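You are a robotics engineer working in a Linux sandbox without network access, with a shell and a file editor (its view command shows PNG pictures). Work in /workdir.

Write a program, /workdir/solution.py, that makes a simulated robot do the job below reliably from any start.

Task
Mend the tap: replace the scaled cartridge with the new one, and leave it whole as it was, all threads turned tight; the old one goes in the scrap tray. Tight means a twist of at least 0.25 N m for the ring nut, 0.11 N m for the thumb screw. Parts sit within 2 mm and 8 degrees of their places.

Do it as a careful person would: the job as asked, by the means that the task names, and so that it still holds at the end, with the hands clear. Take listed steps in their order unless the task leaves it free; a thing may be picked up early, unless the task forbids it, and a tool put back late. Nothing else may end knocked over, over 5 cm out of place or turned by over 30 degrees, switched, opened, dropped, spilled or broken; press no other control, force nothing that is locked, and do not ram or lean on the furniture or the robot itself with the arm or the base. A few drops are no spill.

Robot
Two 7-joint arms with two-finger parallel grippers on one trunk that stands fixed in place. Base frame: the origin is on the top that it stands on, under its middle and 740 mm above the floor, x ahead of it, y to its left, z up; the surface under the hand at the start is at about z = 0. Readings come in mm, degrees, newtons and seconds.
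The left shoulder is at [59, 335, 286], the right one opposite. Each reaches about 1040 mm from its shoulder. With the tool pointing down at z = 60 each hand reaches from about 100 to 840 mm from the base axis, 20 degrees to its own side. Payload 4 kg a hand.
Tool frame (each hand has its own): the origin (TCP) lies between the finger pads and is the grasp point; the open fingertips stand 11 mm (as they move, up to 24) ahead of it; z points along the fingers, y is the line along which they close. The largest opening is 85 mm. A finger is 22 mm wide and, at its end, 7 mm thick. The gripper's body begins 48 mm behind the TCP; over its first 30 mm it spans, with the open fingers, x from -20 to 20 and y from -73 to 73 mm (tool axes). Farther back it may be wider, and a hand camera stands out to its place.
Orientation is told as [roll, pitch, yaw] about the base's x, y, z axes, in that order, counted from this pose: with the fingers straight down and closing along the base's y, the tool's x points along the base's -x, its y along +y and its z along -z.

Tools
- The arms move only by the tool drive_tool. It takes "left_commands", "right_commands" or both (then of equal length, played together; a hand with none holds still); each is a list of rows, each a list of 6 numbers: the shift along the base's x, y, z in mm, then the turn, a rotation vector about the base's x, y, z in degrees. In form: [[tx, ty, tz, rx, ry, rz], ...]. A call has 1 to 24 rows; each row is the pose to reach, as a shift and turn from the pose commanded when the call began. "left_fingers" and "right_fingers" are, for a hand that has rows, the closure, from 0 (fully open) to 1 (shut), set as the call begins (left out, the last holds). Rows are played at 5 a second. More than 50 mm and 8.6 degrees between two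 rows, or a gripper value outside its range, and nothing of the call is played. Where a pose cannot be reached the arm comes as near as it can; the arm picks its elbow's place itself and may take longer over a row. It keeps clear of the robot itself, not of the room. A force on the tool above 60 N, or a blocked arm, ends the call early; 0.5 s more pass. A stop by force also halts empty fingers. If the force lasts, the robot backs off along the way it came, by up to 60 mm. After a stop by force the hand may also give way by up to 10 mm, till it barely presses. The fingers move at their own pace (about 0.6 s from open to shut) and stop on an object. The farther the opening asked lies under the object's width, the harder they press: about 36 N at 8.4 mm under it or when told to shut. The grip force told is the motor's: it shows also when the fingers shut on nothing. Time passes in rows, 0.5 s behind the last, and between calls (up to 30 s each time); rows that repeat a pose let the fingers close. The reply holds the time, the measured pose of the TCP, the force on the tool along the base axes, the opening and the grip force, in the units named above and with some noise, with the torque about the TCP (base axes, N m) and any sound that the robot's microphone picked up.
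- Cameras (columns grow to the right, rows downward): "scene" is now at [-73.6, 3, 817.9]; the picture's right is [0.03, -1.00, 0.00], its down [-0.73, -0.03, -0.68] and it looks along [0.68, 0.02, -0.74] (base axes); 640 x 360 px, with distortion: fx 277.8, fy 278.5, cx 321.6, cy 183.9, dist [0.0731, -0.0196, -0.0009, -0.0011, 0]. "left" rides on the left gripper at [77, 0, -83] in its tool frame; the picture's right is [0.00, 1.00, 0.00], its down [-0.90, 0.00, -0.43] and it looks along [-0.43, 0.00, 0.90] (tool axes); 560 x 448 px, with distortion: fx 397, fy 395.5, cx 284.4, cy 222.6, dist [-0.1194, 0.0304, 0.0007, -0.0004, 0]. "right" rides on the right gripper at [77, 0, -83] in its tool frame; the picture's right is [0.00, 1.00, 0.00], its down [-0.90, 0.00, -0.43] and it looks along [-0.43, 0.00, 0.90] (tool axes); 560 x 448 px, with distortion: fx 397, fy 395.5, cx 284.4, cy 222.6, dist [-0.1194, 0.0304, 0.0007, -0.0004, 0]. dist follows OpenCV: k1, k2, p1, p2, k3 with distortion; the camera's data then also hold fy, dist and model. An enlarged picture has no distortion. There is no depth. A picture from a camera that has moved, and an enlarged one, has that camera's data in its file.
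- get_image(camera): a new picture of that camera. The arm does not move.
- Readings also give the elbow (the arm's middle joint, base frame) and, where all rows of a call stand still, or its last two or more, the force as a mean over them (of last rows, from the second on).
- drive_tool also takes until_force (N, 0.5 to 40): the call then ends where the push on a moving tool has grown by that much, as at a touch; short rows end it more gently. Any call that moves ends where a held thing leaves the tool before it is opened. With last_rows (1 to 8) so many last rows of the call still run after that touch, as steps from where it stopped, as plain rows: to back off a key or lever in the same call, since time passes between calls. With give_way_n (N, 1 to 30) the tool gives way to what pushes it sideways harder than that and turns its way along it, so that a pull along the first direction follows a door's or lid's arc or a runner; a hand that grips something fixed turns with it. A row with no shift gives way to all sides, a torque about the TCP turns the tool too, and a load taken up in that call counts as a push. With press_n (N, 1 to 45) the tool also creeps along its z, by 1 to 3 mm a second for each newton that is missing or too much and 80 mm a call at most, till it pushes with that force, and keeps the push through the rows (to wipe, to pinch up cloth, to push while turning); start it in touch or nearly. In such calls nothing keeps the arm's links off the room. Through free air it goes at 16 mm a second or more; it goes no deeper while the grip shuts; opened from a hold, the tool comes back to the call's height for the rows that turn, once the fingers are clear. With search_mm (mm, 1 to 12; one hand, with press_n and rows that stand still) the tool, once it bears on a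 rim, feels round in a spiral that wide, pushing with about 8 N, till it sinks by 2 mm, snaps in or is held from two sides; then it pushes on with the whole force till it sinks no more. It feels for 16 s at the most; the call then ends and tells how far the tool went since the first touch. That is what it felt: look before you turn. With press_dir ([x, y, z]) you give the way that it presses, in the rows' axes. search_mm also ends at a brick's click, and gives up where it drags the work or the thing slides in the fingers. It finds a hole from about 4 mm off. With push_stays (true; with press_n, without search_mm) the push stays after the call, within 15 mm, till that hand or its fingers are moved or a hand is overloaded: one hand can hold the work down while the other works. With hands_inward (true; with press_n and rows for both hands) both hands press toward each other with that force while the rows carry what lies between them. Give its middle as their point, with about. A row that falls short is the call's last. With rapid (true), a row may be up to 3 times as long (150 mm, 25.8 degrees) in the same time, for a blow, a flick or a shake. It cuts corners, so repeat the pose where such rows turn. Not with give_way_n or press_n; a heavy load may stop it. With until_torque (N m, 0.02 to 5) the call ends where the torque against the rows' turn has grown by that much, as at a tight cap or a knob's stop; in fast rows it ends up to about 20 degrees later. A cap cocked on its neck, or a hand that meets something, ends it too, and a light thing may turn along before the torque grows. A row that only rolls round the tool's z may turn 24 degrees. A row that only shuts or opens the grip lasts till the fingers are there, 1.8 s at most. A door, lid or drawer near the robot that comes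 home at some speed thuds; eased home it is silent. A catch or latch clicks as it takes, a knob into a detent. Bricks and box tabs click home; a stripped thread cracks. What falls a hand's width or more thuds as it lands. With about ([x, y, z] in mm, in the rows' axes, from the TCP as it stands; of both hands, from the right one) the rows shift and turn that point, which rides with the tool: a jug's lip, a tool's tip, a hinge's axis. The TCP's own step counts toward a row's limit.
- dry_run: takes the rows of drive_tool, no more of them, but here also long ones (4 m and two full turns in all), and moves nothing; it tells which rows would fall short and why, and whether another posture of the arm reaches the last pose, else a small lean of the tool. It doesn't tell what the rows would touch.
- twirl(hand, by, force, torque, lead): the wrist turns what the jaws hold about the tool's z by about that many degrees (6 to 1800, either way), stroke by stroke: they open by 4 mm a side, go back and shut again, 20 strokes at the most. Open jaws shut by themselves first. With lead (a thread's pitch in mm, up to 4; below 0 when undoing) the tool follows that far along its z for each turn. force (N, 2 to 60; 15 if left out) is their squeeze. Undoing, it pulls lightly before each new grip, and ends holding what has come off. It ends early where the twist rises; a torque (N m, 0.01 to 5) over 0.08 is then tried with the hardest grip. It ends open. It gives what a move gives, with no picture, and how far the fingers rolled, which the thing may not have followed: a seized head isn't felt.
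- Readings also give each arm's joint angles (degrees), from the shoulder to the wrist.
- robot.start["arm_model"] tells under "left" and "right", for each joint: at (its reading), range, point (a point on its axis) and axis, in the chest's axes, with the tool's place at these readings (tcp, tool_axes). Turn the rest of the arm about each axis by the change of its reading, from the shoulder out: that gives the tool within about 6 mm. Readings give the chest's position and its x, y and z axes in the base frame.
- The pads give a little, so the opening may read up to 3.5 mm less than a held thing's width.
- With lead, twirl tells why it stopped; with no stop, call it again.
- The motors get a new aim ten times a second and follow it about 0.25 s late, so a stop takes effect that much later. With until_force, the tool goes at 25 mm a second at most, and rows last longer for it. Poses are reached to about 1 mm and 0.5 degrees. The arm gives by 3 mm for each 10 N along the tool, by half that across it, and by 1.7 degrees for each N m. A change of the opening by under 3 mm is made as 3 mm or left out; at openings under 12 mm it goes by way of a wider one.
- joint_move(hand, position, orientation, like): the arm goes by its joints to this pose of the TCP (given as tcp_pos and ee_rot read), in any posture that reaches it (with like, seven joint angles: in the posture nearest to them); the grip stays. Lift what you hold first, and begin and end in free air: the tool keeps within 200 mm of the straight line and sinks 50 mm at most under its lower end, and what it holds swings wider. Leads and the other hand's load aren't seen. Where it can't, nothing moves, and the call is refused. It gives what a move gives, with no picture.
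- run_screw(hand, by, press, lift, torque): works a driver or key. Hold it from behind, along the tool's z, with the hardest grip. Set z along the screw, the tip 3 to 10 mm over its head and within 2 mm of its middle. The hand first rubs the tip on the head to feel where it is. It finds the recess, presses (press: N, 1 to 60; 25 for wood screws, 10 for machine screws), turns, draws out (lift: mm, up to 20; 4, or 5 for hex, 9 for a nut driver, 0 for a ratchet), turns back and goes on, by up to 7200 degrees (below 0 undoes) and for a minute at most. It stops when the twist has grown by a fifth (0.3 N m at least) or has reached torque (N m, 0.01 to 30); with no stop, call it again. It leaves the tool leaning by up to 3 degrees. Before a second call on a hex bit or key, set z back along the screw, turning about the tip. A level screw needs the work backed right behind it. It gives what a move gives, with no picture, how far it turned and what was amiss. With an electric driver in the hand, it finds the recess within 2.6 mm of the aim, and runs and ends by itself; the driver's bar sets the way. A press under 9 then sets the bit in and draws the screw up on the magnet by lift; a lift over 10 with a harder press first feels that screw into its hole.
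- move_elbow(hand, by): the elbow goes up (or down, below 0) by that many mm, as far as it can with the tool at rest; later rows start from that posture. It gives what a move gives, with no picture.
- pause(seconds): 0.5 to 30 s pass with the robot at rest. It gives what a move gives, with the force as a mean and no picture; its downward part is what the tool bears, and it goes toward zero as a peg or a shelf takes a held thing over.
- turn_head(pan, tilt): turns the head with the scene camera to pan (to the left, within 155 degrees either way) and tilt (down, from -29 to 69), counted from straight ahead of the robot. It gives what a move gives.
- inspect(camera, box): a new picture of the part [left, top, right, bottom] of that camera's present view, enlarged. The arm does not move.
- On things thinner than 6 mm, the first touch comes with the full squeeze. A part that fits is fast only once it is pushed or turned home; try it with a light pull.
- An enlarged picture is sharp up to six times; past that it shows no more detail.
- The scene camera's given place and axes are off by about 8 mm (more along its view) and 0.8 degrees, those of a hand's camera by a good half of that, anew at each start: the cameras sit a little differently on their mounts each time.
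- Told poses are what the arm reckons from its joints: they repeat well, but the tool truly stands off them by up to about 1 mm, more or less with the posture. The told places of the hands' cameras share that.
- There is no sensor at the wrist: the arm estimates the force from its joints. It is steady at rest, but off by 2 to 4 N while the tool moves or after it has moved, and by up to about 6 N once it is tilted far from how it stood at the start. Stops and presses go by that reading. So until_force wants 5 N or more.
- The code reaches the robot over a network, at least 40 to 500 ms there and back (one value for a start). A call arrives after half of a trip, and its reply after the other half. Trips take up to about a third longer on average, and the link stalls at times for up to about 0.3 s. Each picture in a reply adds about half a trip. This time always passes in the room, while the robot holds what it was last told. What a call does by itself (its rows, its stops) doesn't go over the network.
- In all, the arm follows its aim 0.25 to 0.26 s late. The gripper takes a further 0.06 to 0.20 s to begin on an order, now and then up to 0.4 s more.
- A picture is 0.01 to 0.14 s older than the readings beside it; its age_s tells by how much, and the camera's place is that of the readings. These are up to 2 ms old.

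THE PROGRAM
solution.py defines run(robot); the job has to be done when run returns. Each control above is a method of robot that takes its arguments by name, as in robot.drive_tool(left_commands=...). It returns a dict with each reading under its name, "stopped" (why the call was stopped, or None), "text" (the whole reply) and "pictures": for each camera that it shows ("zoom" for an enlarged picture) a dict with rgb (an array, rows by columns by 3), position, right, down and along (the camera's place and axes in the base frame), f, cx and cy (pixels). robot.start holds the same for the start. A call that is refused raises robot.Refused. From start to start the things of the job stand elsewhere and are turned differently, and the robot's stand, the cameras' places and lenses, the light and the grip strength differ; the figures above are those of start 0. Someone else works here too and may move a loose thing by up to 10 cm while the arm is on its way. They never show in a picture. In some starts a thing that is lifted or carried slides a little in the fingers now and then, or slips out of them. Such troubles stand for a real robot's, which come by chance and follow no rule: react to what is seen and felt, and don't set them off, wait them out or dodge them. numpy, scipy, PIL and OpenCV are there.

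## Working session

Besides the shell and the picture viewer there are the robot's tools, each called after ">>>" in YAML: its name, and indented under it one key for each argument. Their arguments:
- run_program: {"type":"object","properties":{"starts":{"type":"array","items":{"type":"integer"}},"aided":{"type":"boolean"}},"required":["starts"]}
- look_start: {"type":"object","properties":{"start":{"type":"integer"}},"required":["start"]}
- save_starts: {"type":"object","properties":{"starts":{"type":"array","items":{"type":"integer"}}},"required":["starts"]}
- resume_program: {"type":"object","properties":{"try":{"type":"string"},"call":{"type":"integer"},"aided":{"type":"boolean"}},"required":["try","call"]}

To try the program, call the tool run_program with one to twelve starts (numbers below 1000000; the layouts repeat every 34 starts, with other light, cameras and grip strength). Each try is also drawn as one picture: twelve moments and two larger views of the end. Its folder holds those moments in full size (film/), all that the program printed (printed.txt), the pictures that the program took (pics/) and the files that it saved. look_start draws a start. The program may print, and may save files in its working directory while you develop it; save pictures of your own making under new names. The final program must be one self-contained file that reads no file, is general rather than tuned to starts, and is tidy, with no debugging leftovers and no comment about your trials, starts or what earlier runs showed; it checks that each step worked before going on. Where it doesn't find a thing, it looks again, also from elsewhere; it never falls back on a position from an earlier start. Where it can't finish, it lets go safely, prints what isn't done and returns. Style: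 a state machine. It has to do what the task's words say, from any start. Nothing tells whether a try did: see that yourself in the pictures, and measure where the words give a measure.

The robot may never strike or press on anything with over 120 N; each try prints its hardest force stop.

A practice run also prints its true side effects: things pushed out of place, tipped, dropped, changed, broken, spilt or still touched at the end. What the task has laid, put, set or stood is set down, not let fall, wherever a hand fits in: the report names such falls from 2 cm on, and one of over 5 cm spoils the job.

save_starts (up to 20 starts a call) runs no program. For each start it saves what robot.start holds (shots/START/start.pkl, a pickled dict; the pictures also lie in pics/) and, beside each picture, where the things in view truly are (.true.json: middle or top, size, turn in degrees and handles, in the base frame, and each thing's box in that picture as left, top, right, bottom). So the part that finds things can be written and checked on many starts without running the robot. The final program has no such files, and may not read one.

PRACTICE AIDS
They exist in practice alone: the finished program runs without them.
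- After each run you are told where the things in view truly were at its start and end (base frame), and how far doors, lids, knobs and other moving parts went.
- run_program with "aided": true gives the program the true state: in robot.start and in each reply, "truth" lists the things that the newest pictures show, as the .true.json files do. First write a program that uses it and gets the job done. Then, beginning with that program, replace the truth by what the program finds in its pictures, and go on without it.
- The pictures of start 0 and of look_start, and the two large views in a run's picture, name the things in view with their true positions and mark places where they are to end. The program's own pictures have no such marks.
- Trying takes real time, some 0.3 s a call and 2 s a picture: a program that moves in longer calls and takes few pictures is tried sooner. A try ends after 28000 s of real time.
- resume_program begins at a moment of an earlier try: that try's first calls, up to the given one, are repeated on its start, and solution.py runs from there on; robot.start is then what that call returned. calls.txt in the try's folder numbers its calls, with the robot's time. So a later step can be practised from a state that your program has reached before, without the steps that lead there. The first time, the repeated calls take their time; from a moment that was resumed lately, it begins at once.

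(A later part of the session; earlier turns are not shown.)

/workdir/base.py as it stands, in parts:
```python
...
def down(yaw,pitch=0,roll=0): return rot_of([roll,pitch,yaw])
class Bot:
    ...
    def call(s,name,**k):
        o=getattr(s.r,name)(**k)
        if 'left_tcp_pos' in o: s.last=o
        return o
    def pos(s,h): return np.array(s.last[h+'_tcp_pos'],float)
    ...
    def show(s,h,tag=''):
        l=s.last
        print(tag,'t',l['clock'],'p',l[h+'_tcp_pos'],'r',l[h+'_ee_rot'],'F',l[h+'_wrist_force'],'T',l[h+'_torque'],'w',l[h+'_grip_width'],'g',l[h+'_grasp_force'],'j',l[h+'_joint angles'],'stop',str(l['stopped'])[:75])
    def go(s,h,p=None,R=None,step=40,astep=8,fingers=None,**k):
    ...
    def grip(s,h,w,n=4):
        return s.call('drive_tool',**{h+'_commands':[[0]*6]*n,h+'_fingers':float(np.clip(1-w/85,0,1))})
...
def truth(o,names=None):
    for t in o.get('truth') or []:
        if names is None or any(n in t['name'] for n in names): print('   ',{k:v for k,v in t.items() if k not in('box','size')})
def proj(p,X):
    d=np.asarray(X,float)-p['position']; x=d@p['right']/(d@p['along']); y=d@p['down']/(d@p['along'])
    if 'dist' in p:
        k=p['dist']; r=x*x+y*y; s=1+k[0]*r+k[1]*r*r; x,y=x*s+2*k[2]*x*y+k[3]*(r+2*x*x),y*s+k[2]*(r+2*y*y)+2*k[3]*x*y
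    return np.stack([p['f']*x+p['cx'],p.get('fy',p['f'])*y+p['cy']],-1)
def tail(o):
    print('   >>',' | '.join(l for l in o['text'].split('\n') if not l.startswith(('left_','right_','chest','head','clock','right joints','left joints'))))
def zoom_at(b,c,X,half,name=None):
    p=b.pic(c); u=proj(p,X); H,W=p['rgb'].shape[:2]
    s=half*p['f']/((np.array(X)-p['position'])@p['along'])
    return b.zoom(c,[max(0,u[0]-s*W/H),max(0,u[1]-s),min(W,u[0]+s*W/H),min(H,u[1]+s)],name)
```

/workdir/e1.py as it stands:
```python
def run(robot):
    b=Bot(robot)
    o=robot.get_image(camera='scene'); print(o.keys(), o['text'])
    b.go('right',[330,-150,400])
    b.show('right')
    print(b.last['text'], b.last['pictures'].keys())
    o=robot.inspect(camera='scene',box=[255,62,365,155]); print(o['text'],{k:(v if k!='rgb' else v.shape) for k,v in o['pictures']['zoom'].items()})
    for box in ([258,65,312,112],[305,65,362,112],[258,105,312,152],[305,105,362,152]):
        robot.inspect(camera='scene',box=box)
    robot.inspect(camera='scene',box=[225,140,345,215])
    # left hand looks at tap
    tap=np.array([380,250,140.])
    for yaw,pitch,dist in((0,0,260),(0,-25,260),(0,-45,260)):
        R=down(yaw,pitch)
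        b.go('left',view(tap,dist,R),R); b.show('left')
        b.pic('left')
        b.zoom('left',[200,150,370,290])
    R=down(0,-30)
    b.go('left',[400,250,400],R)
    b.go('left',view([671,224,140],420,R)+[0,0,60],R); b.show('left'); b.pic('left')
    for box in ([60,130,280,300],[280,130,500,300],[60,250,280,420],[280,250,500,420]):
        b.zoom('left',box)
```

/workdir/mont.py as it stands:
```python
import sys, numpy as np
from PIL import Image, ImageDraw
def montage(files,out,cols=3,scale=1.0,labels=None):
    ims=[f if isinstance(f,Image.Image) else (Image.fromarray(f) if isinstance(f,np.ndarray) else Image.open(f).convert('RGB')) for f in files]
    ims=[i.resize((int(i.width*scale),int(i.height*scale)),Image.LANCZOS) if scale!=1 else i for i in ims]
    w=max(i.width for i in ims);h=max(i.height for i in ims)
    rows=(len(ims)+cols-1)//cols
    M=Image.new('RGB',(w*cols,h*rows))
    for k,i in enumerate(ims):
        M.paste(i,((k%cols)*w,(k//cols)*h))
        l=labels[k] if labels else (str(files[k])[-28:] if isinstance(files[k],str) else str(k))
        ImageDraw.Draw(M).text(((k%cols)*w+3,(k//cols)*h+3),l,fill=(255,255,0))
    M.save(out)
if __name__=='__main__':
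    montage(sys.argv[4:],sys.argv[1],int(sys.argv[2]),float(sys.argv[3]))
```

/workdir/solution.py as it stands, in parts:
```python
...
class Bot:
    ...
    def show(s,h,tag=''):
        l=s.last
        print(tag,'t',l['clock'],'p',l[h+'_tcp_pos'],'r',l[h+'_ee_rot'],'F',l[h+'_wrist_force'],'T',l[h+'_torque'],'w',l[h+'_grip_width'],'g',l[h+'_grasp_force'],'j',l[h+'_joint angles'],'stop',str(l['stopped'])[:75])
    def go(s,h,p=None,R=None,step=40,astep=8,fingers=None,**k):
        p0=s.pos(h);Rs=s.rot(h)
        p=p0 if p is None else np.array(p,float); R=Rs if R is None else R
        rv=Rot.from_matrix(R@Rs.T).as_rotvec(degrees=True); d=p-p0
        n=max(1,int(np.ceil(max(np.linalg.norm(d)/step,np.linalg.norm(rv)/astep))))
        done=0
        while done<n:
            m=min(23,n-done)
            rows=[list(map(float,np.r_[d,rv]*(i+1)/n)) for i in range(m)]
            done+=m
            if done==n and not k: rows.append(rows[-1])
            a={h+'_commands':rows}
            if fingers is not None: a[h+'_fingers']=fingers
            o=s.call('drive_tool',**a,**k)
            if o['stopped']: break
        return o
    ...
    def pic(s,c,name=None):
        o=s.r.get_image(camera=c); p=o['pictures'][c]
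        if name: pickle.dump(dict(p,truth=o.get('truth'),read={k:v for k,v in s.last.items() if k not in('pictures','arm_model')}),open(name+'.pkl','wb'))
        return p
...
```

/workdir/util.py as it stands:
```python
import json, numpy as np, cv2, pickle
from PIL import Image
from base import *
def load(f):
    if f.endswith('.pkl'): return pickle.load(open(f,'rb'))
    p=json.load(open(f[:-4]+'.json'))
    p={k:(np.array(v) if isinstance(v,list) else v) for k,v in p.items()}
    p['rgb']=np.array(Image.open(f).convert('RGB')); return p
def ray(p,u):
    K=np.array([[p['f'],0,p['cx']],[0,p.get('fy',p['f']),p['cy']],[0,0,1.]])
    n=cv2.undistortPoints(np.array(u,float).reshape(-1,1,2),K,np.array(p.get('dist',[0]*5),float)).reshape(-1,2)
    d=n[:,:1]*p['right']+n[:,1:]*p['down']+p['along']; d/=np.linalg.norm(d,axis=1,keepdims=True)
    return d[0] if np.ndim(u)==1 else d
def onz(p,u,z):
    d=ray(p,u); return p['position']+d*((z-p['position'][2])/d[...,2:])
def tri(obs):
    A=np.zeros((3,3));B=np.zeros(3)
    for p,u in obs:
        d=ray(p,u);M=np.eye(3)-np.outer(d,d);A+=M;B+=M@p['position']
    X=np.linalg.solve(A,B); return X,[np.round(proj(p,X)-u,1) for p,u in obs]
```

```bash
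cd /workdir; cat > e11.py <<'E'
def run(robot):
    b=Bot(robot); h='right'
    b.call('pause',seconds=0.5); b.show(h)
    R=down(-90); T=np.array([600,30,0.])
    Z=lambda z:T+[0,0,z]
    def tr(*n): truth(robot.get_image(camera='left'),n)
    def yaw(n):
        o=robot.get_image(camera='left')
        return [(t['yaw'],t['foot_top_z'][0]) for t in o['truth'] if n in t['name']]
    b.grip(h,70); b.go(h,Z(180),R); b.grip(h,25); tr('dome')
    o=b.go(h,Z(160),R,step=1.5,until_force=6); b.show(h,'touch'); tr('dome')
    for f in (10,15,20,25,30,35,40,45):
        o=b.call('drive_tool',right_commands=[[0]*6]*6,press_n=f); b.show(h,f'press {f}'); tail(o); tr('dome')
    zoom_at(b,'left',Z(145),45)
    b.go(h,Z(240),R); tr('dome')
    b.go(h,[499,-200,240],R); b.grip(h,60); b.go(h,[499,-200,26],R); b.grip(h,0,6); b.show(h)
    b.go(h,[499,-200,240],R); b.go(h,Z(240),R); b.go(h,Z(198),R)
    o=b.go(h,Z(170),R,step=1.5,until_force=6); b.show(h,'handle on')
    o=b.grip(h,60); b.go(h,Z(196),R)
    b.grip(h,36)
    for k in range(3):
        o=b.call('twirl',hand=h,by=1800,force=20,lead=0.7,torque=0.18); b.show(h,'twirl'); tail(o); tr('handle','thumb')
        if o['stopped']: break
    b.grip(h,0,6); b.show(h,'grip'); print(yaw('thumb'))
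    for d in [-1]*4+[-2]*4+[-4]*4+[-12]*3+[1]*4+[2]*4+[4]*4:
        o=b.call('drive_tool',right_commands=[[0,0,0,0,0,d]]*3)
        print(d,b.last['right_ee_rot'][2],b.last['right_torque'],b.last['right_wrist_force'],yaw('thumb'),yaw('handle'),'heard' in o['text'] and o['text'].split('heard')[1])
    b.grip(h,36); print('free')
    for d in [-1]*4+[-2]*4+[-4]*4+[-12]*3+[1]*4+[2]*4+[4]*4:
        o=b.call('drive_tool',right_commands=[[0,0,0,0,0,d]]*3)
        print(d,b.last['right_torque'][2],end='; ')
E
cat base.py e11.py > solution.py
```

```text
(no output)
```

>>> resume_program:
  try: "012_start0"
  call: 223
  aided: true

```text
start 0: the program ran to its end; ended at 912 s after 153 calls; force stops 0; side effects: none; picture: runs/014_start0/film.png
truly, at the start (base frame, mm): new cartridge middle [532.0, -74.0, 36.0], turned 127.0 degrees; mixer handle middle [600.0, -3.0, 162.0], turned 0.0 degrees; dome cover middle [600.0, 30.0, 131.0], turned 0.0 degrees; thumb screw middle [600.0, 30.0, 169.0], turned 0.0 degrees; scrap top [890.0, 0.0, 4.0], turned 0.0 degrees; tap leaflet middle [616.0, 346.0, 133.0], turned 3.0 degrees; cartridge holder middle [385.0, 0.0, 9.0], turned 0.0 degrees
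truly, at the end (base frame, mm): new cartridge middle [600.0, 30.0, 128.0], turned -179.0 degrees; mixer handle middle [601.0, -4.0, 162.0], turned 1.0 degrees; dome cover middle [600.0, 30.0, 131.0], turned 1.0 degrees; thumb screw middle [600.0, 30.0, 169.0], turned -4.0 degrees; scaled cartridge middle [855.0, -1.0, 26.0], turned 13.0 degrees; cartridge holder middle [385.0, 0.0, 9.0], turned 0.0 degrees; tap leaflet middle [616.0, 346.0, 133.0], turned 3.0 degrees; scrap tray middle [883.0, -1.0, 15.0], turned 1.0 degrees
 None
[(-5.0, 157.0)]
-1 135.1 [0.2, -0.17, 0.3] [-0.4, -1.1, 1.3] [(-5.0, 157.0)] [(1.0, 149.0)] False
-1 133.9 [0.1, -0.13, 0.28] [-0.5, -0.3, -0.3] [(-6.0, 157.0)] [(1.0, 149.0)] False
-1 133.2 [0.01, 0.0, 0.22] [-0.3, -0.5, 0.7] [(-7.0, 157.0)] [(1.0, 149.0)] False
-1 132.0 [0.34, 0.24, 0.28] [1.1, -2.4, 0.0] [(-7.0, 157.0)] [(1.0, 149.0)] False
-2 130.2 [-0.06, -0.14, 0.29] [-1.9, -0.4, 1.4] [(-8.0, 157.0)] [(1.0, 149.0)] False
-2 127.9 [0.1, -0.11, 0.27] [0.3, -0.1, 0.9] [(-8.0, 157.0)] [(1.0, 149.0)] False
-2 126.1 [-0.05, 0.09, 0.23] [-1.0, -0.8, 1.9] [(-8.0, 157.0)] [(1.0, 149.0)] False
-2 124.1 [0.18, -0.04, 0.32] [0.5, -1.7, 1.3] [(-8.0, 157.0)] [(1.0, 149.0)] False
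-4 120.0 [0.24, -0.16, 0.16] [-1.3, -2.0, -0.3] [(-8.0, 157.0)] [(1.0, 149.0)] False
-4 116.1 [0.07, -0.26, 0.12] [-1.1, -0.9, 1.4] [(-8.0, 157.0)] [(1.0, 149.0)] False
-4 112.1 [-0.07, -0.31, 0.27] [-1.8, 0.0, -1.0] [(-9.0, 157.0)] [(0.0, 149.0)] False
-4 108.2 [0.0, -0.07, 0.34] [-1.3, -0.8, 0.8] [(-10.0, 157.0)] [(0.0, 149.0)] False
-12 95.9 [0.02, 0.03, 0.15] [-2.7, -1.8, 0.0] [(-10.0, 157.0)] [(0.0, 149.0)] False
-12 84.2 [0.27, -0.13, 0.33] [-3.1, -2.1, 1.7] [(-10.0, 157.0)] [(0.0, 149.0)] False
-12 71.8 [-0.08, -0.11, 0.31] [-4.1, -0.3, 2.1] [(-11.0, 157.0)] [(0.0, 149.0)] False
1 72.2 [0.07, -0.21, -0.04] [-4.5, -1.4, 1.2] [(-10.0, 157.0)] [(0.0, 149.0)] False
1 73.3 [0.04, -0.41, -0.02] [-6.1, -1.0, 2.1] [(-10.0, 157.0)] [(0.0, 149.0)] False
1 74.1 [0.0, -0.18, -0.01] [-4.3, -0.5, 2.2] [(-10.0, 157.0)] [(0.0, 149.0)] False
1 75.3 [-0.02, 0.0, 0.02] [-2.6, -0.2, 1.3] [(-9.0, 157.0)] [(1.0, 149.0)] False
2 77.2 [0.3, -0.14, 0.08] [-4.0, -1.3, 1.3] [(-9.0, 157.0)] [(1.0, 149.0)] False
2 79.0 [0.13, -0.03, -0.06] [-3.0, 0.4, 0.0] [(-9.0, 157.0)] [(1.0, 149.0)] False
2 81.6 [0.06, 0.0, 0.04] [-3.8, 0.3, 1.1] [(-9.0, 157.0)] [(1.0, 149.0)] False
2 83.5 [0.12, 0.01, 0.04] [-3.8, 0.9, 1.1] [(-8.0, 157.0)] [(1.0, 149.0)] False
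4 87.6 [0.21, 0.0, 0.16] [-3.4, 0.6, 0.7] [(-8.0, 157.0)] [(1.0, 149.0)] False
4 91.4 [0.23, 0.17, -0.03] [-2.6, -1.2, 0.5] [(-8.0, 157.0)] [(1.0, 149.0)] False
4 95.5 [-0.11, -0.03, -0.02] [-3.7, 1.2, 0.8] [(-8.0, 157.0)] [(1.0, 149.0)] False
4 99.4 [0.09, -0.31, -0.04] [-2.9, -0.3, 0.7] [(-4.0, 157.0)] [(1.0, 149.0)] False
free
-1 0.1; -1 0.12; -1 0.04; -1 0.13; -2 0.13; -2 0.13; -2 -0.03; -2 -0.04; -4 0.16; -4 0.16; -4 0.18; -4 0.09; -12 0.22; -12 0.18; -12 0.24; 1 0.18; 1 0.18; 1 0.21; 1 0.32; 2 0.14; 2 0.23; 2 0.21; 2 0.26; 4 0.29; 4 0.01; 4 0.26; 4 0.06;
```

```bash
cd /workdir; sed 's/ j \[.*\] stop/ stop/' runs/014_start0/printed.txt | cut -c1-260 | grep -v '>> $' | head -48; tail -1 runs/014_start0/printed.txt
```

```text
 t 666.2 p [600.3, 29.8, 144.0] r [0.0, 0.0, -90.1] F [-1.0, -0.9, 1.2] T [0.14, 0.06, 0.06] w 50.8 g 35.4 stop None
    {'name': 'dome cover', 'centre': [600.0, 30.0, 132.0], 'yaw': 0.0, 'tilt': 0, 'foot_top_z': [117.0, 147.0]}
touch t 674.2 p [600.3, 30.6, 171.4] r [0.0, -0.1, -90.1] F [-2.2, -0.1, 2.7] T [-0.12, -0.25, 0.09] w 24.4 g 0.1 stop stopped in row 10 (right hand): the force on the tool changed by as much as
    {'name': 'dome cover', 'centre': [600.0, 30.0, 132.0], 'yaw': 1.0, 'tilt': 0, 'foot_top_z': [117.0, 148.0]}
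press 10 t 676.2 p [600.5, 30.4, 170.9] r [0.3, 0.0, -90.1] F [-4.4, -0.8, 9.6] T [-0.04, -0.42, 0.1] w 24.8 g 1.0 stop None
    {'name': 'dome cover', 'centre': [601.0, 30.0, 132.0], 'yaw': 1.0, 'tilt': 0, 'foot_top_z': [117.0, 147.0]}
press 15 t 678.3 p [600.5, 30.5, 170.5] r [0.5, 0.1, -90.2] F [-4.0, -1.3, 14.6] T [-0.04, -0.39, 0.09] w 25.2 g 1.4 stop None
    {'name': 'dome cover', 'centre': [600.0, 30.0, 132.0], 'yaw': 1.0, 'tilt': 0, 'foot_top_z': [117.0, 147.0]}
press 20 t 680.4 p [600.8, 30.7, 170.3] r [0.5, 0.2, -90.2] F [-5.0, -2.1, 19.6] T [-0.05, -0.26, 0.09] w 25.6 g 3.0 stop None
    {'name': 'dome cover', 'centre': [601.0, 30.0, 132.0], 'yaw': 1.0, 'tilt': 0, 'foot_top_z': [117.0, 147.0]}
press 25 t 682.4 p [600.4, 30.6, 169.9] r [0.3, 0.4, -90.2] F [-5.6, -4.1, 23.7] T [-0.07, 0.33, 0.14] w 22.4 g 4.6 stop None
   >> heard: snap
    {'name': 'dome cover', 'centre': [600.0, 30.0, 131.0], 'yaw': 1.0, 'tilt': 0, 'foot_top_z': [116.0, 146.0]}
press 30 t 684.5 p [600.4, 30.5, 169.8] r [0.4, 0.5, -90.2] F [-6.4, -5.4, 30.0] T [-0.09, 0.44, 0.15] w 22.4 g 5.4 stop None
    {'name': 'dome cover', 'centre': [600.0, 30.0, 131.0], 'yaw': 1.0, 'tilt': 0, 'foot_top_z': [116.0, 146.0]}
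press 35 t 686.5 p [600.6, 30.5, 169.8] r [0.3, 0.5, -90.2] F [-7.6, -6.2, 35.1] T [-0.16, 0.55, 0.16] w 22.8 g 6.4 stop None
    {'name': 'dome cover', 'centre': [600.0, 30.0, 131.0], 'yaw': 1.0, 'tilt': 0, 'foot_top_z': [116.0, 146.0]}
press 40 t 688.6 p [600.7, 30.5, 169.7] r [0.3, 0.6, -90.2] F [-9.1, -7.5, 40.4] T [-0.17, 0.65, 0.17] w 23.2 g 7.3 stop None
    {'name': 'dome cover', 'centre': [600.0, 30.0, 131.0], 'yaw': 1.0, 'tilt': 0, 'foot_top_z': [116.0, 146.0]}
press 45 t 690.7 p [600.8, 30.5, 169.7] r [0.3, 0.6, -90.2] F [-10.5, -8.6, 45.4] T [-0.21, 0.77, 0.15] w 23.6 g 8.8 stop None
    {'name': 'dome cover', 'centre': [600.0, 30.0, 131.0], 'yaw': 1.0, 'tilt': 0, 'foot_top_z': [116.0, 146.0]}
    {'name': 'dome cover', 'centre': [600.0, 30.0, 131.0], 'yaw': 1.0, 'tilt': 0, 'foot_top_z': [116.0, 146.0]}
 t 700.9 p [499.4, -199.5, 26.4] r [-0.1, -0.1, -90.3] F [-2.1, -0.1, 1.0] T [0.12, -0.31, 0.1] w 38.0 g 35.6 stop None
handle on t 711.0 p [600.1, 29.6, 175.3] r [0.0, -0.3, -89.9] F [-1.0, -0.6, 0.3] T [-0.06, -0.04, 0.2] w 38.0 g 35.6 stop stopped in row 19 (right hand): the force on the tool changed by as much as
twirl t 776.9 p [600.4, 29.9, 194.5] r [0.2, 0.0, 49.3] F [-1.3, -0.2, -0.2] T [0.01, -0.07, -0.05] w 29.6 g 0.1 stop None
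   >> fingers rolled: 940.0 | strokes: 6
    {'name': 'mixer handle', 'centre': [601.0, -4.0, 160.0], 'yaw': 1.0, 'tilt': 3, 'foot_top_z': [144.0, 176.0]}
    {'name': 'thumb screw', 'centre': [600.0, 30.0, 170.0], 'yaw': 142.0, 'tilt': 0, 'foot_top_z': [158.0, 182.0]}
twirl t 828.2 p [600.7, 30.0, 194.1] r [0.1, 0.0, 135.8] F [-1.5, -0.8, 0.5] T [0.1, -0.08, 0.08] w 30.4 g 0.1 stop the twist at the wrist rose to the torque asked for
   >> fingers rolled: 502.0 | strokes: 5 | stopped: the twist at the wrist rose to the torque asked for
    {'name': 'mixer handle', 'centre': [601.0, -4.0, 162.0], 'yaw': 1.0, 'tilt': 0, 'foot_top_z': [149.0, 175.0]}
    {'name': 'thumb screw', 'centre': [600.0, 30.0, 169.0], 'yaw': -5.0, 'tilt': 0, 'foot_top_z': [157.0, 181.0]}
grip t 830.5 p [601.3, 29.1, 194.0] r [0.0, 0.0, 135.8] F [-1.8, -0.2, 0.6] T [0.07, -0.33, 0.07] w 20.0 g 35.7 stop None
[(-5.0, 157.0)]
-1 135.1 [0.2, -0.17, 0.3] [-0.4, -1.1, 1.3] [(-5.0, 157.0)] [(1.0, 149.0)] False
-1 133.9 [0.1, -0.13, 0.28] [-0.5, -0.3, -0.3] [(-6.0, 157.0)] [(1.0, 149.0)] False
-1 133.2 [0.01, 0.0, 0.22] [-0.3, -0.5, 0.7] [(-7.0, 157.0)] [(1.0, 149.0)] False
-1 132.0 [0.34, 0.24, 0.28] [1.1, -2.4, 0.0] [(-7.0, 157.0)] [(1.0, 149.0)] False
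-2 130.2 [-0.06, -0.14, 0.29] [-1.9, -0.4, 1.4] [(-8.0, 157.0)] [(1.0, 149.0)] False
-2 127.9 [0.1, -0.11, 0.27] [0.3, -0.1, 0.9] [(-8.0, 157.0)] [(1.0, 149.0)] False
-2 126.1 [-0.05, 0.09, 0.23] [-1.0, -0.8, 1.9] [(-8.0, 157.0)] [(1.0, 149.0)] False
-2 124.1 [0.18, -0.04, 0.32] [0.5, -1.7, 1.3] [(-8.0, 157.0)] [(1.0, 149.0)] False
-4 120.0 [0.24, -0.16, 0.16] [-1.3, -2.0, -0.3] [(-8.0, 157.0)] [(1.0, 149.0)] False
-4 116.1 [0.07, -0.26, 0.12] [-1.1, -0.9, 1.4] [(-8.0, 157.0)] [(1.0, 149.0)] False
-4 112.1 [-0.07, -0.31, 0.27] [-1.8, 0.0, -1.0] [(-9.0, 157.0)] [(0.0, 149.0)] False
-4 108.2 [0.0, -0.07, 0.34] [-1.3, -0.8, 0.8] [(-10.0, 157.0)] [(0.0, 149.0)] False
-12 95.9 [0.02, 0.03, 0.15] [-2.7, -1.8, 0.0] [(-10.0, 157.0)] [(0.0, 149.0)] False
-12 84.2 [0.27, -0.13, 0.33] [-3.1, -2.1, 1.7] [(-10.0, 157.0)] [(0.0, 149.0)] False
-1 0.1; -1 0.12; -1 0.04; -1 0.13; -2 0.13; -2 0.13; -2 -0.03; -2 -0.04; -4 0.16; -4 0.16; -4 0.18; -4 0.09; -12 0.22; -12 0.18; -12 0.24; 1 0.18; 1 0.18; 1 0.21; 1 0.32; 2 0.14; 2 0.23; 2 0.21; 2 0.26; 4 0.29; 4 0.01; 4 0.26; 4 0.06; 
```

```bash
cd /workdir; cat > rect.py <<'E'
from util import *
from mont import montage
import sys
def rect(p,z,x0,x1,y0,y1,res):
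    xs=np.arange(x1,x0,-res); ys=np.arange(y1,y0,-res)
    X,Y=np.meshgrid(xs,ys,indexing='ij'); P=np.stack([X,Y,np.full_like(X,z,dtype=float)],-1)
    u=proj(p,P).astype(np.float32); ok=((P-p['position'])@p['along'])>0.35*np.linalg.norm(P-p['position'],axis=-1)
    im=cv2.remap(p['rgb'],u[...,0],u[...,1],cv2.INTER_LINEAR); im[~ok]=0
    for k,x in enumerate(xs):
        if x%200==0: im[k,::3]=(255,255,0) if x else (255,0,0)
    for k,y in enumerate(ys):
        if y%200==0: im[::3,k]=(255,255,0) if y else (255,0,0)
    return im
ims=[rect(load(f'shots/{s}/pics/000_scene.png'),0,-200,1300,-1000,1100,4) for s in (8,21,7,33)]
montage(ims,'my/m.png',2,1.3,labels=['8','21','7','33'])
E
python3 rect.py
cat > e12.py <<'E'
import time
def run(robot):
    b=Bot(robot); h='right'
    b.go(h,[450,-100,250],down(-120)); b.show(h)
    for k in range(4): b.call('pause',seconds=0.5); print(b.pos(h),b.last['right_ee_rot'])
    print('steps')
    for d in ([50,0,0],[-50,0,0],[0,50,0],[0,-50,0],[0,0,-50],[0,0,50],[0.5,0,0],[-0.5,0,0],[0,0.5,0],[0,-0.5,0]):
        b.call('drive_tool',right_commands=[[v*f for v in d]+[0,0,0] for f in (.5,1,1)]); s=f'{d} {b.pos(h)} {b.last["right_ee_rot"]}'
        b.call('drive_tool',right_commands=[[0]*6]*3); s+=f' hold {b.pos(h)}'
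        b.call('pause',seconds=1); print(s,'pause',b.pos(h), b.last['right_ee_rot'])
    print('turns')
    for d in (-96,-96,192,-96,96):
        n=int(abs(d)/24)
        b.call('drive_tool',right_commands=[[0,0,0,0,0,d*min(1,(i+1)/n)] for i in range(n+1)]); b.show(h)
        b.call('pause',seconds=1); print('pause',b.pos(h), b.last['right_ee_rot'])
    for by in (100,100): o=b.call('move_elbow',hand=h,by=by); print(b.last['right_elbow'],b.pos(h)); tail(o)
E
cat base.py e12.py > solution.py
```

```text
(no output)
```

>>> run_program:
  starts: [0]

```text
start 0: the program ran to its end; ended at 72 s after 47 calls; force stops 0; side effects: none; picture: runs/015_start0/film.png
truly, at the start (base frame, mm): new cartridge middle [532.0, -74.0, 36.0], turned 127.0 degrees; mixer handle middle [600.0, -3.0, 162.0], turned 0.0 degrees; dome cover middle [600.0, 30.0, 131.0], turned 0.0 degrees; thumb screw middle [600.0, 30.0, 169.0], turned 0.0 degrees; scrap top [890.0, 0.0, 4.0], turned 0.0 degrees; tap leaflet middle [616.0, 346.0, 133.0], turned 3.0 degrees; cartridge holder middle [385.0, 0.0, 9.0], turned 0.0 degrees
truly, at the end (base frame, mm): new cartridge middle [532.0, -74.0, 36.0], turned 127.0 degrees; mixer handle middle [600.0, -3.0, 162.0], turned 0.0 degrees; dome cover middle [600.0, 30.0, 131.0], turned 0.0 degrees; thumb screw middle [600.0, 30.0, 169.0], turned 0.0 degrees; scrap top [890.0, 0.0, 4.0], turned 0.0 degrees; cartridge holder middle [385.0, 0.0, 9.0], turned 0.0 degrees; tap leaflet middle [616.0, 346.0, 133.0], turned 3.0 degrees
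2, -119.8] hold [ 500.  -100.1  250.3] pause [ 500.  -100.1  250.2] [0.1, -0.1, -119.8]
[-50, 0, 0] [ 450.1 -100.3  249.8] [0.1, -0.1, -119.8] hold [ 450.3 -100.2  249.9] pause [ 450.3 -100.2  249.9] [0.1, -0.1, -119.8]
[0, 50, 0] [449.8 -49.3 249.5] [0.1, -0.2, -119.9] hold [449.9 -49.5 249.9] pause [449.9 -49.5 249.8] [0.1, -0.1, -119.9]
[0, -50, 0] [450.2 -99.3 250.1] [0.1, 0.0, -119.9] hold [450.2 -99.3 250.3] pause [450.2 -99.3 250.3] [0.1, -0.1, -119.9]
[0, 0, -50] [ 450.4 -100.5  200. ] [0.1, -0.1, -120.0] hold [ 450.4 -100.4  200.4] pause [ 450.4 -100.4  200.3] [0.1, -0.1, -120.0]
[0, 0, 50] [449.7 -99.8 250.1] [0.2, 0.0, -119.9] hold [449.7 -99.9 249.7] pause [449.7 -99.9 249.7] [0.1, -0.1, -119.9]
[0.5, 0, 0] [450.7 -99.8 249.7] [0.1, -0.1, -120.0] hold [450.7 -99.7 249.8] pause [450.7 -99.7 249.8] [0.1, -0.1, -119.9]
[-0.5, 0, 0] [450.7 -99.8 249.8] [0.1, -0.1, -119.9] hold [450.7 -99.7 249.8] pause [450.7 -99.7 249.8] [0.1, -0.1, -119.9]
[0, 0.5, 0] [450.7 -99.7 249.8] [0.1, -0.1, -119.9] hold [450.7 -99.8 249.8] pause [450.7 -99.8 249.8] [0.1, -0.1, -119.9]
[0, -0.5, 0] [450.7 -99.7 249.8] [0.1, -0.1, -119.9] hold [450.7 -99.7 249.8] pause [450.7 -99.8 249.8] [0.1, -0.1, -119.9]
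turns
 t 51.6 p [450.0, -99.8, 249.5] r [-0.2, 0.0, 144.0] F [-0.9, -1.0, 0.4] T [0.18, -0.1, -0.06] w 85.2 g 0.1 j [76.3, 43.6, 85.1, 91.0, -43.7, 85.8, -25.1] stop None
pause [ 450.1 -100.1  249.8] [-0.2, 0.0, 144.1]
 t 55.6 p [450.1, -99.9, 249.9] r [-0.2, 0.2, 47.8] F [-2.1, 0.2, 0.2] T [0.12, -0.16, 0.02] w 85.2 g 0.0 j [75.3, 59.3, 105.3, 90.7, -58.1, 102.7, -108.9] stop None
pause [450.1 -99.9 249.9] [-0.1, 0.2, 47.9]
 t 60.4 p [450.7, -100.1, 250.5] r [0.3, -0.1, -119.9] F [-0.5, 0.0, 0.8] T [0.11, 0.0, 0.07] w 85.2 g 0.0 j [8.5, 26.1, -33.0, 88.1, 15.1, 70.2, 16.0] stop None
pause [450.5 -99.8 250.4] [0.2, -0.1, -120.0]
 t 64.2 p [449.7, -99.7, 250.3] r [0.1, 0.0, 143.9] F [-0.8, 1.6, 1.4] T [-0.19, 0.04, 0.05] w 85.2 g 0.1 j [56.6, 25.1, 38.9, 90.0, -16.3, 70.8, -51.0] stop None
pause [449.9 -99.9 250.3] [0.1, 0.0, 144.1]
 t 67.9 p [450.6, -100.7, 250.5] r [0.2, 0.1, -120.1] F [0.0, -0.9, 1.4] T [0.07, 0.04, -0.01] w 85.2 g 0.0 j [8.2, 26.0, -33.3, 88.4, 15.0, 69.9, 16.0] stop None
pause [ 450.3 -100.4  250.3] [0.1, 0.1, -120.2]
[226.1, -290.9, 671.0] [ 450.3 -100.4  250.4]
   >> right hand out of reach, approached as far as the arm can: row 1
[226.1, -290.9, 671.0] [ 450.4 -100.4  250.3]
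   >> right hand out of reach, approached as far as the arm can: row 1
```

```bash
cd /workdir; cat runs/015_start0/printed.txt | head -12
```

```text
 t 3.8 p [450.3, -99.8, 250.3] r [0.1, -0.2, -119.9] F [0.3, -0.2, 1.2] T [0.08, 0.07, 0.13] w 85.2 g 0.1 j [39.5, 22.5, 13.0, 89.3, -5.1, 68.9, 34.6] stop None
[450.3 -99.9 250.5] [0.1, -0.1, -119.8]
[450.3 -99.9 250.4] [0.1, -0.1, -119.8]
[450.3 -99.9 250.4] [0.1, -0.1, -119.8]
[450.3 -99.9 250.4] [0.1, -0.1, -119.8]
steps
[50, 0, 0] [ 500.3 -100.3  250. ] [0.1, -0.2, -119.8] hold [ 500.  -100.1  250.3] pause [ 500.  -100.1  250.2] [0.1, -0.1, -119.8]
[-50, 0, 0] [ 450.1 -100.3  249.8] [0.1, -0.1, -119.8] hold [ 450.3 -100.2  249.9] pause [ 450.3 -100.2  249.9] [0.1, -0.1, -119.8]
[0, 50, 0] [449.8 -49.3 249.5] [0.1, -0.2, -119.9] hold [449.9 -49.5 249.9] pause [449.9 -49.5 249.8] [0.1, -0.1, -119.9]
[0, -50, 0] [450.2 -99.3 250.1] [0.1, 0.0, -119.9] hold [450.2 -99.3 250.3] pause [450.2 -99.3 250.3] [0.1, -0.1, -119.9]
[0, 0, -50] [ 450.4 -100.5  200. ] [0.1, -0.1, -120.0] hold [ 450.4 -100.4  200.4] pause [ 450.4 -100.4  200.3] [0.1, -0.1, -120.0]
[0, 0, 50] [449.7 -99.8 250.1] [0.2, 0.0, -119.9] hold [449.7 -99.9 249.7] pause [449.7 -99.9 249.7] [0.1, -0.1, -119.9]
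```

View /workdir/my/m.png

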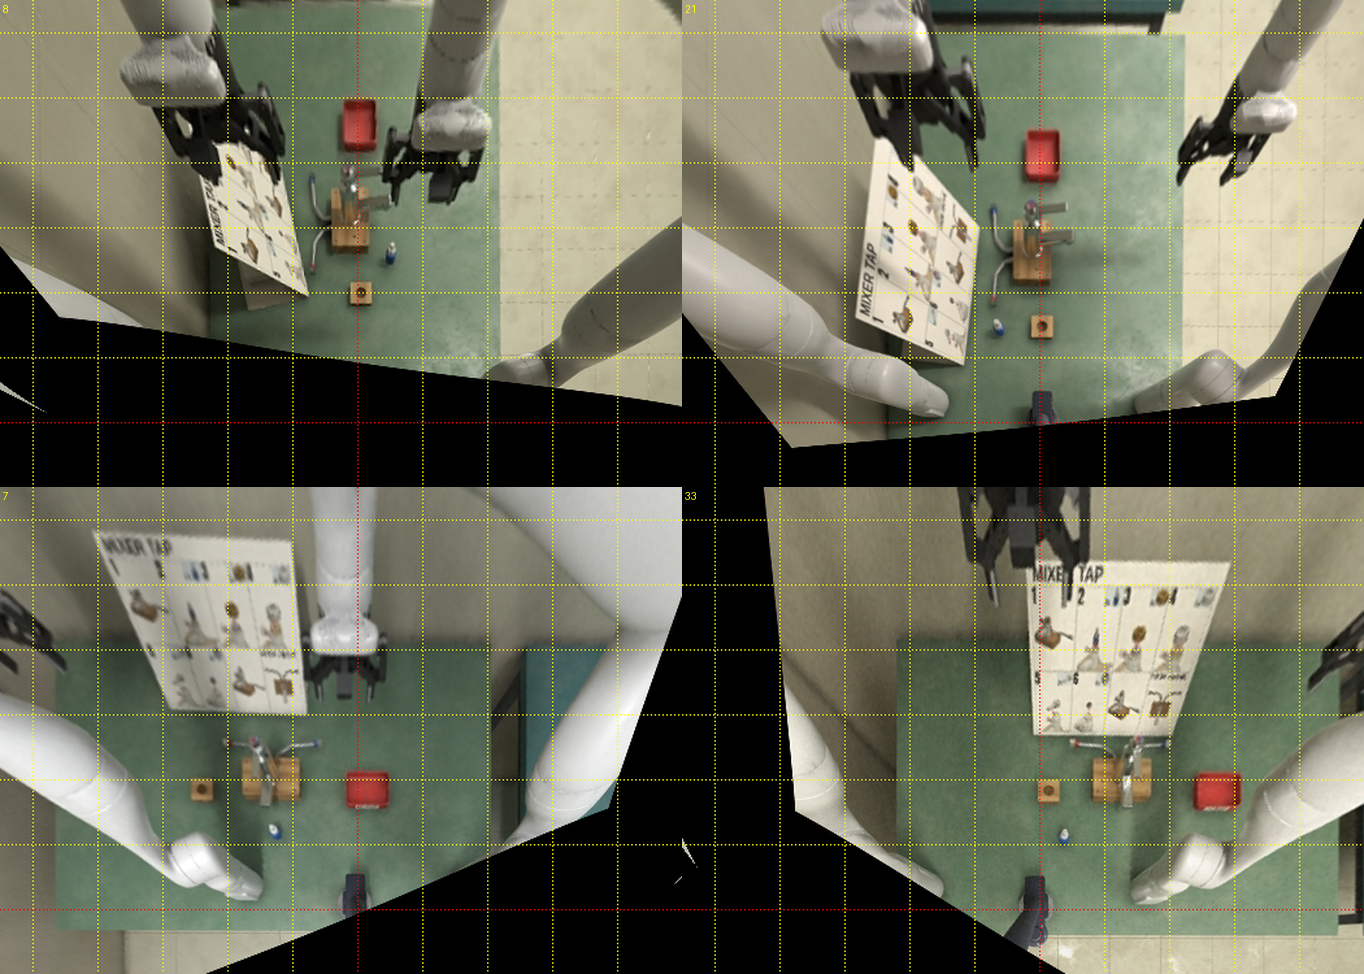

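```bash
cd /workdir; cat > aided.py <<'E'
import numpy as np, pickle
from scipy.spatial.transform import Rotation
DOWN=np.diag([-1.,1,-1]); UP=np.array([0,0,1.])
def rotation(yaw,lean=0.): return Rotation.from_euler('yz',[lean,yaw],degrees=True).as_matrix()@DOWN
def wrap(a,p=360.): return (a+p/2)%p-p/2
def heading(v): return np.degrees(np.arctan2(v[1],v[0]))
def unit(a): return np.array([np.cos(np.radians(a)),np.sin(np.radians(a)),0.])
def tip(w): return np.interp(w,[0,25,40,55,70,85],[24.3,24,22.8,20.1,16.3,11])
def at(p,z): return np.array([p[0],p[1],z],float)
def proj(p,X):
    d=np.asarray(X,float)-p['position']; x=d@p['right']/(d@p['along']); y=d@p['down']/(d@p['along'])
    k=p['dist']; r=x*x+y*y; s=1+k[0]*r+k[1]*r*r
    return np.array([p['f']*x*s+p['cx'],p['fy']*y*s+p['cy']])
class Slip(Exception): pass
class Hand:
    def __init__(s,robot,side):
        s.robot=robot; s.side=side; s.sign=1 if side=='left' else -1; s.state=robot.start
        s.aim=s.pos; s.aim_rot=s.rot; s.shoulder=np.array([60,335.*s.sign,286]); s.n=0
    def read(s,k): return s.state[s.side+'_'+k]
    pos=property(lambda s:np.array(s.read('tcp_pos'),float))
    rot=property(lambda s:Rotation.from_euler('xyz',s.read('ee_rot'),degrees=True).as_matrix()@DOWN)
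    yaw=property(lambda s:s.read('ee_rot')[2]); lean=property(lambda s:s.read('ee_rot')[1])
    width=property(lambda s:s.read('grip_width'))
    def show(s,tag):
        l=s.state; t=l['text']
        print(f"{tag:12} t {l['clock']:.0f} p {s.read('tcp_pos')} r {s.read('ee_rot')} F {s.read('wrist_force')} w {s.width} g {s.read('grasp_force')} j {[round(v) for v in s.read('joint angles')]}", (l['stopped'] or '')[:70], 'heard'+t.split('heard')[1][:20] if 'heard' in t else '', l.get('fingers rolled',''))
    def call(s,name,**k):
        s.state=o=getattr(s.robot,name)(**k)
        if name!='drive_tool': s.aim=s.pos; s.aim_rot=s.rot
        return o
    def drive(s,poses,width=None,**k):
        rows=[[*map(float,p-s.aim),*map(float,Rotation.from_matrix(R@s.aim_rot.T).as_rotvec(degrees=True))] for p,R in poses]
        if width is not None: k[s.side+'_fingers']=float(np.clip(1-width/85,0,1))
        o=s.call('drive_tool',**{s.side+'_commands':rows},**k)
        load=np.linalg.norm(s.read('wrist_force'))>6
        if o['stopped'] or 'press_n' in k or 'out of reach' in o['text']:
            s.aim=s.pos-(0.3*s.read('wrist_force')[2]*UP if load else 0); s.aim_rot=s.rot
            if 'out of reach' in o['text']: s.show('SHORT'); print(o['text'].split('\n')[-1])
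        else:
            s.aim,s.aim_rot=poses[-1]
            if not load:
                s.aim=s.aim+0.3*(s.pos-s.aim)
                s.aim_rot=Rotation.from_rotvec(0.3*Rotation.from_matrix(s.rot@s.aim_rot.T).as_rotvec()).as_matrix()@s.aim_rot
        if o['stopped'] and 'as much as was asked' not in o['stopped']:
            s.show('STOP'); print(o['stopped'])
            if 'left' in o['stopped'].replace('left hand','') or 'leav' in o['stopped'] or 'slip' in o['stopped']: raise Slip
        return o
    def wrist(s,p,yaw):
        now=s.read('joint angles')[6]
        return wrap(now-s.sign*(yaw-s.yaw-wrap(heading(p-s.shoulder)-heading(s.pos-s.shoulder))))
    def move(s,p=None,yaw=None,lean=0.,step=40,width=None,**k):
        p0=s.aim; p=p0 if p is None else np.asarray(p,float); y0=s.yaw; l0=s.lean
        if yaw is None: turn=0
        else:
            turn=wrap(yaw-y0)
            if abs(turn)>20:
                j=s.read('joint angles')[6]-s.sign*(turn-wrap(heading(p-s.shoulder)-heading(s.pos-s.shoulder)))
                turn+=s.sign*(j-wrap(j))
        n=max(1,int(np.ceil(max(np.linalg.norm(p-p0)/step,np.hypot(turn,lean-l0)/7.5))))
        poses=[(p0+(p-p0)*f,rotation(y0+turn*f,l0+(lean-l0)*f)) for f in np.arange(1,n+1)/n]
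        poses.append(poses[-1])
        for i in range(0,len(poses),24):
            o=s.drive(poses[i:i+24],width,**k); width=None
            if o['stopped']: break
        return o
    def grip(s,w): return s.drive([(s.aim,s.aim_rot)]*4,w)
    def press(s,f,rows=6,**k): return s.drive([(s.aim,s.aim_rot)]*rows,press_n=f,**k)
    def shot(s,tag,X=None,half=45,cam=None):
        cam=cam or s.side
        o=s.robot.get_image(camera=cam); p=o['pictures'][cam]; T={t['name']:t for t in o.get('truth',[])}
        rec=dict(full=p,truth=T,pos=s.pos,rot=s.rot,width=s.width,side=s.side,tag=tag)
        if X is not None:
            X=T[X]['centre'] if isinstance(X,str) and X in T else X
            if not isinstance(X,str):
                u=proj(p,X); r=half*p['f']/((np.array(X)-p['position'])@p['along'])
                box=[max(0,u[0]-1.25*r),max(0,u[1]-r),min(560,u[0]+1.25*r),min(448,u[1]+r)]
                if box[2]>box[0]+20 and box[3]>box[1]+20: rec['zoom']=s.robot.inspect(camera=cam,box=[int(v) for v in box])['pictures']['zoom']
        s.n+=1; pickle.dump(rec,open(f'd{s.n:03d}_{tag}.pkl','wb'))
        return T
def brief(t): return (t['centre'],t['yaw'],t['tilt']) if t else None
def run(robot):
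    T={t['name']:t for t in robot.start['truth']}
    tap=at(T['dome cover']['centre'],0); ty=T['mixer handle']['yaw']; spout=ty-90
    h=Hand(robot,'left' if tap[1]>100 else 'right'); other=Hand(robot,'right' if h.side=='left' else 'left')
    other.move([300,other.sign*max(330,other.sign*tap[1]+330),420],other.yaw)
    def best(p,yaws): return min(yaws,key=lambda y:abs(h.wrist(p,y)))
    def hop(p,yaw,z=240,lean=0):
        if h.pos[2]<z-5: h.move(at(h.aim,z),h.yaw,h.lean)
        h.move(at(p,z),yaw,lean)
    y0=best(tap,[spout,spout+180]); print('yaw',y0)
    hop(tap,y0,280); h.grip(85); h.shot('scene',cam='scene')
    for d,z in ((0,280),(100,230),(-100,230),(0,225)):
        h.move(at(tap,z),y0+d); h.shot('cal',at(tap,32),85)
    h.show('cal')
    def tilt_ok(t): return t and t['tilt']<15
    spots=[]
    things=[(at(T['new cartridge']['centre'],0),95),(at(T['cartridge holder']['centre'],0),110),(at(T['scrap']['top'],0),140),(tap,170),(tap+90*unit(spout),95)]
    def spot(lever=False):
        C=[tap+[i,j,0] for i in range(-400,401,10) for j in range(-400,401,10)]
        C=[c for c in C if 275<np.linalg.norm((c-h.shoulder)[:2])<620 and c[0]>150 and (c-tap)@unit(spout)>0 and all(np.linalg.norm(c-q)>r and (not lever or np.linalg.norm(c+70*unit(spout)-q)>r-30) for q,r in things)]
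        c=min(C,key=lambda c:np.linalg.norm(c-tap)); things.append((c,100))
        if lever: things.append((c+70*unit(spout),80))
        return c
    def park(name,tag,z,lever=False):
        c=spot(lever); h.move(at(tap,225),y0); print('   held',brief(h.shot(tag+'_out',name).get(name)))
        hop(c,y0,225); h.move(at(c,z+15),y0); print('   held',brief(h.shot(tag+'_low',name).get(name)))
        h.move(at(c,z-12),y0,step=2,until_force=6); h.show('park '+tag); h.grip(h.width+22); h.move(at(c,140),y0)
        print('   parked',c,brief(h.shot(tag+'_parked',name,65 if lever else 45).get(name)))
        hop(tap,y0,225)
        return c
    def undo(lead,force):
        for k in range(5):
            o=h.call('twirl',hand=h.side,by=-1500,force=force,lead=-lead); h.show('undo')
            if o['stopped']: return
    def fetch(name,tag,c,w,z,yaw=None):
        hop(c,y0,225)
        for k in range(3):
            h.move(at(c,150),y0); t=h.shot(tag+'_look',name,65 if tag=='handle' else 45).get(name)
            if t is None: t=h.shot('scene',cam='scene').get(name)
            p=at(t['centre'],0)-(33.5*unit(t['yaw']-90) if tag=='handle' else 0)
            print('   look',c,brief(t),'MOVED' if np.linalg.norm(p-c)>5 else '')
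            near=np.linalg.norm(p-c)<10; c=p
            if near: break
        y=y0 if tag not in('handle','new') else best(c,[t['yaw']-90,t['yaw']+90])
        lean=0
        if tag=='new':
            rad=heading(c-h.shoulder); d=np.linalg.norm((c-h.shoulder)[:2]); lean=np.degrees(np.arcsin(max(0,245-d)/309))
            if lean>0:
                y=best(c,[rad,rad+180]); lean*=np.cos(np.radians(y-rad))
            elif np.linalg.norm(c-tap)<170:
                v=c-tap-np.clip((c-tap)@unit(spout),0,110)*unit(spout); y=heading(v)+180
        h.move(at(c,170),y,lean,width=w+24); h.move(at(c,z+25)-h.rot[:,2]*0,y,lean)
        t2=h.shot(tag+'_near',name).get(name); print('   near',brief(t2))
        h.move(at(c,z)+np.tan(np.radians(lean))*unit(y)*18,y,lean,step=5,until_force=15); h.grip(0); h.show('pick '+tag)
        h.move(at(h.aim,z+40),y,lean); print('   held',brief(h.shot(tag+'_up',name).get(name)))
        yt=y0 if tag not in('handle','new') else best(tap,[y-t['yaw']+ty+k for k in ((0,) if tag=='handle' else (0,180))])
        hop(tap,yt,225,lean); t=h.shot(tag+'_over',name).get(name); print('   held',brief(t))
        p=at(t['centre'],0)-(33.5*unit(t['yaw']-90) if tag=='handle' else 0)
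        off=at(h.pos,0)-p
        if np.linalg.norm(off)<1.2: off*=0
        return tap+off,yt,lean
    def tight(lead,force,torque):
        for k in range(4):
            o=h.call('twirl',hand=h.side,by=1800,force=force,lead=lead,torque=torque); h.show('tighten')
            if o['stopped']: return
    try:
        h.move(at(tap,215),y0,width=40); h.move(at(tap,193.5),y0); undo(.7,20)
        h.move(at(tap,190),h.yaw,step=1,until_force=5); h.show('rest'); h.grip(60); h.move(at(tap,205),y0)
        h.move(at(tap,174.5),y0); h.grip(0); h.show('handle')
        h.move(at(tap,200),y0,step=3); h.show('lifted')
        hs=park('mixer handle','handle',26,True); h.shot('tap_dome',at(tap,146))
        h.grip(75); h.move(at(tap,141.5),y0); h.grip(0); h.move(at(tap,165),y0,step=1.5,until_force=40); h.show('dome')
        ds=park('dome cover','dome',26); h.shot('tap_nut',at(tap,140))
        h.grip(66); h.move(at(tap,145),y0); undo(1.5,40); h.move(at(tap,200),h.yaw,step=5)
        ns=park('ring nut','nut',26); h.shot('tap_old',at(tap,140))
        h.grip(45); h.move(at(tap,158),y0); h.grip(0); h.move(at(tap,185),y0,step=1.5,until_force=40); h.show('old'); h.move(at(tap,225),y0,step=3); h.show('old')
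        t=h.shot('old_out','scaled cartridge'); print('   held',brief(t.get('scaled cartridge')))
        t=h.shot('scene',cam='scene'); tray=at(t['scrap']['top'],0); print('tray',tray,T['scrap']['top'])
        d=np.linalg.norm((tray-h.shoulder)[:2]); lean=0; y=y0; goal=tray
        if d>700:
            rad=heading(tray-h.shoulder); lean=-np.degrees(np.arcsin((d+22-690)/370)); y=rad; goal=tray+22*unit(t['scrap']['yaw'])
            if abs(h.wrist(tray,rad+180))<abs(h.wrist(tray,rad)): y=rad+180; lean=-lean
        R=rotation(y,lean); p=at(goal,4+15*abs(np.sin(np.radians(lean))))-R[:,2]*64
        h.move(at((p+tap)/2,225),y,lean); h.move(p+[0,0,60],y,lean); h.move(p+[0,0,15],y,lean); h.shot('tray_low')
        h.move(p-[0,0,10],y,lean,step=2,until_force=6); h.show('tray'); h.grip(40); h.move(h.aim-R[:,2]*50+[0,0,50],y,lean)
        print('   scrap',brief(h.shot('tray_done').get('scaled cartridge')))
        h.move(at((p+tap)/2,225),y,lean); hop(tap,y0,225); h.shot('tap_bore',at(tap,130))
        p,y,lean=fetch('new cartridge','new',at(T['new cartridge']['centre'],0),21,65)
        h.move(at(p,206),y,lean); h.move(at(p,175),y,lean,step=2,until_force=6); h.show('new touch')
        h.press(30,8,press_dir=[0,0,-1]); h.show('press'); h.press(42,8,press_dir=[0,0,-1]); h.show('press'); h.move(h.pos,y,lean); h.grip(45); hop(tap,y0,225)
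        print('   seated',brief(h.shot('tap_new',at(tap,140)).get('new cartridge')))
        p,y,_=fetch('ring nut','nut',ns,44,26)
        h.move(at(p,195),y); h.move(at(p,140),y,step=2,until_force=6); h.show('nut touch'); tight(1.5,30,.4); hop(tap,y0,225)
        print('   seated',brief(h.shot('tap_nut',at(tap,140)).get('ring nut')))
        p,y,_=fetch('dome cover','dome',ds,51,26)
        h.move(at(p,195),y); h.move(at(p,138),y,step=2,until_force=6); h.show('dome touch'); h.grip(70); h.move(at(tap,180),y); h.grip(25)
        h.move(at(tap,160),y,step=1.5,until_force=6); h.show('dome top')
        for f in (20,32,45):
            o=h.press(f); h.show(f'press {f}')
            if 'heard' in o['text']: break
        hop(tap,y0,225); print('   seated',brief(h.shot('tap_dome',at(tap,146)).get('dome cover')))
        p,y,_=fetch('mixer handle','handle',hs,38,26)
        h.move(at(p,198),y); h.move(at(p,170),y,step=1.5,until_force=6); h.show('handle touch'); h.grip(60); h.move(at(tap,196),y); h.grip(36)
        tight(.7,20,.18); hop(tap,y0,260); t=h.shot('tap_end',at(tap,170),65); print('   end',[brief(t.get(n)) for n in ('thumb screw','mixer handle','dome cover')])
    except Slip:
        h.call('pause',seconds=2); t=h.shot('dropped'); t.update(h.shot('scene',cam='scene')); print({k:brief(v) for k,v in t.items() if 'centre' in v})
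E
cp aided.py solution.py
```

```text
(no output)
```

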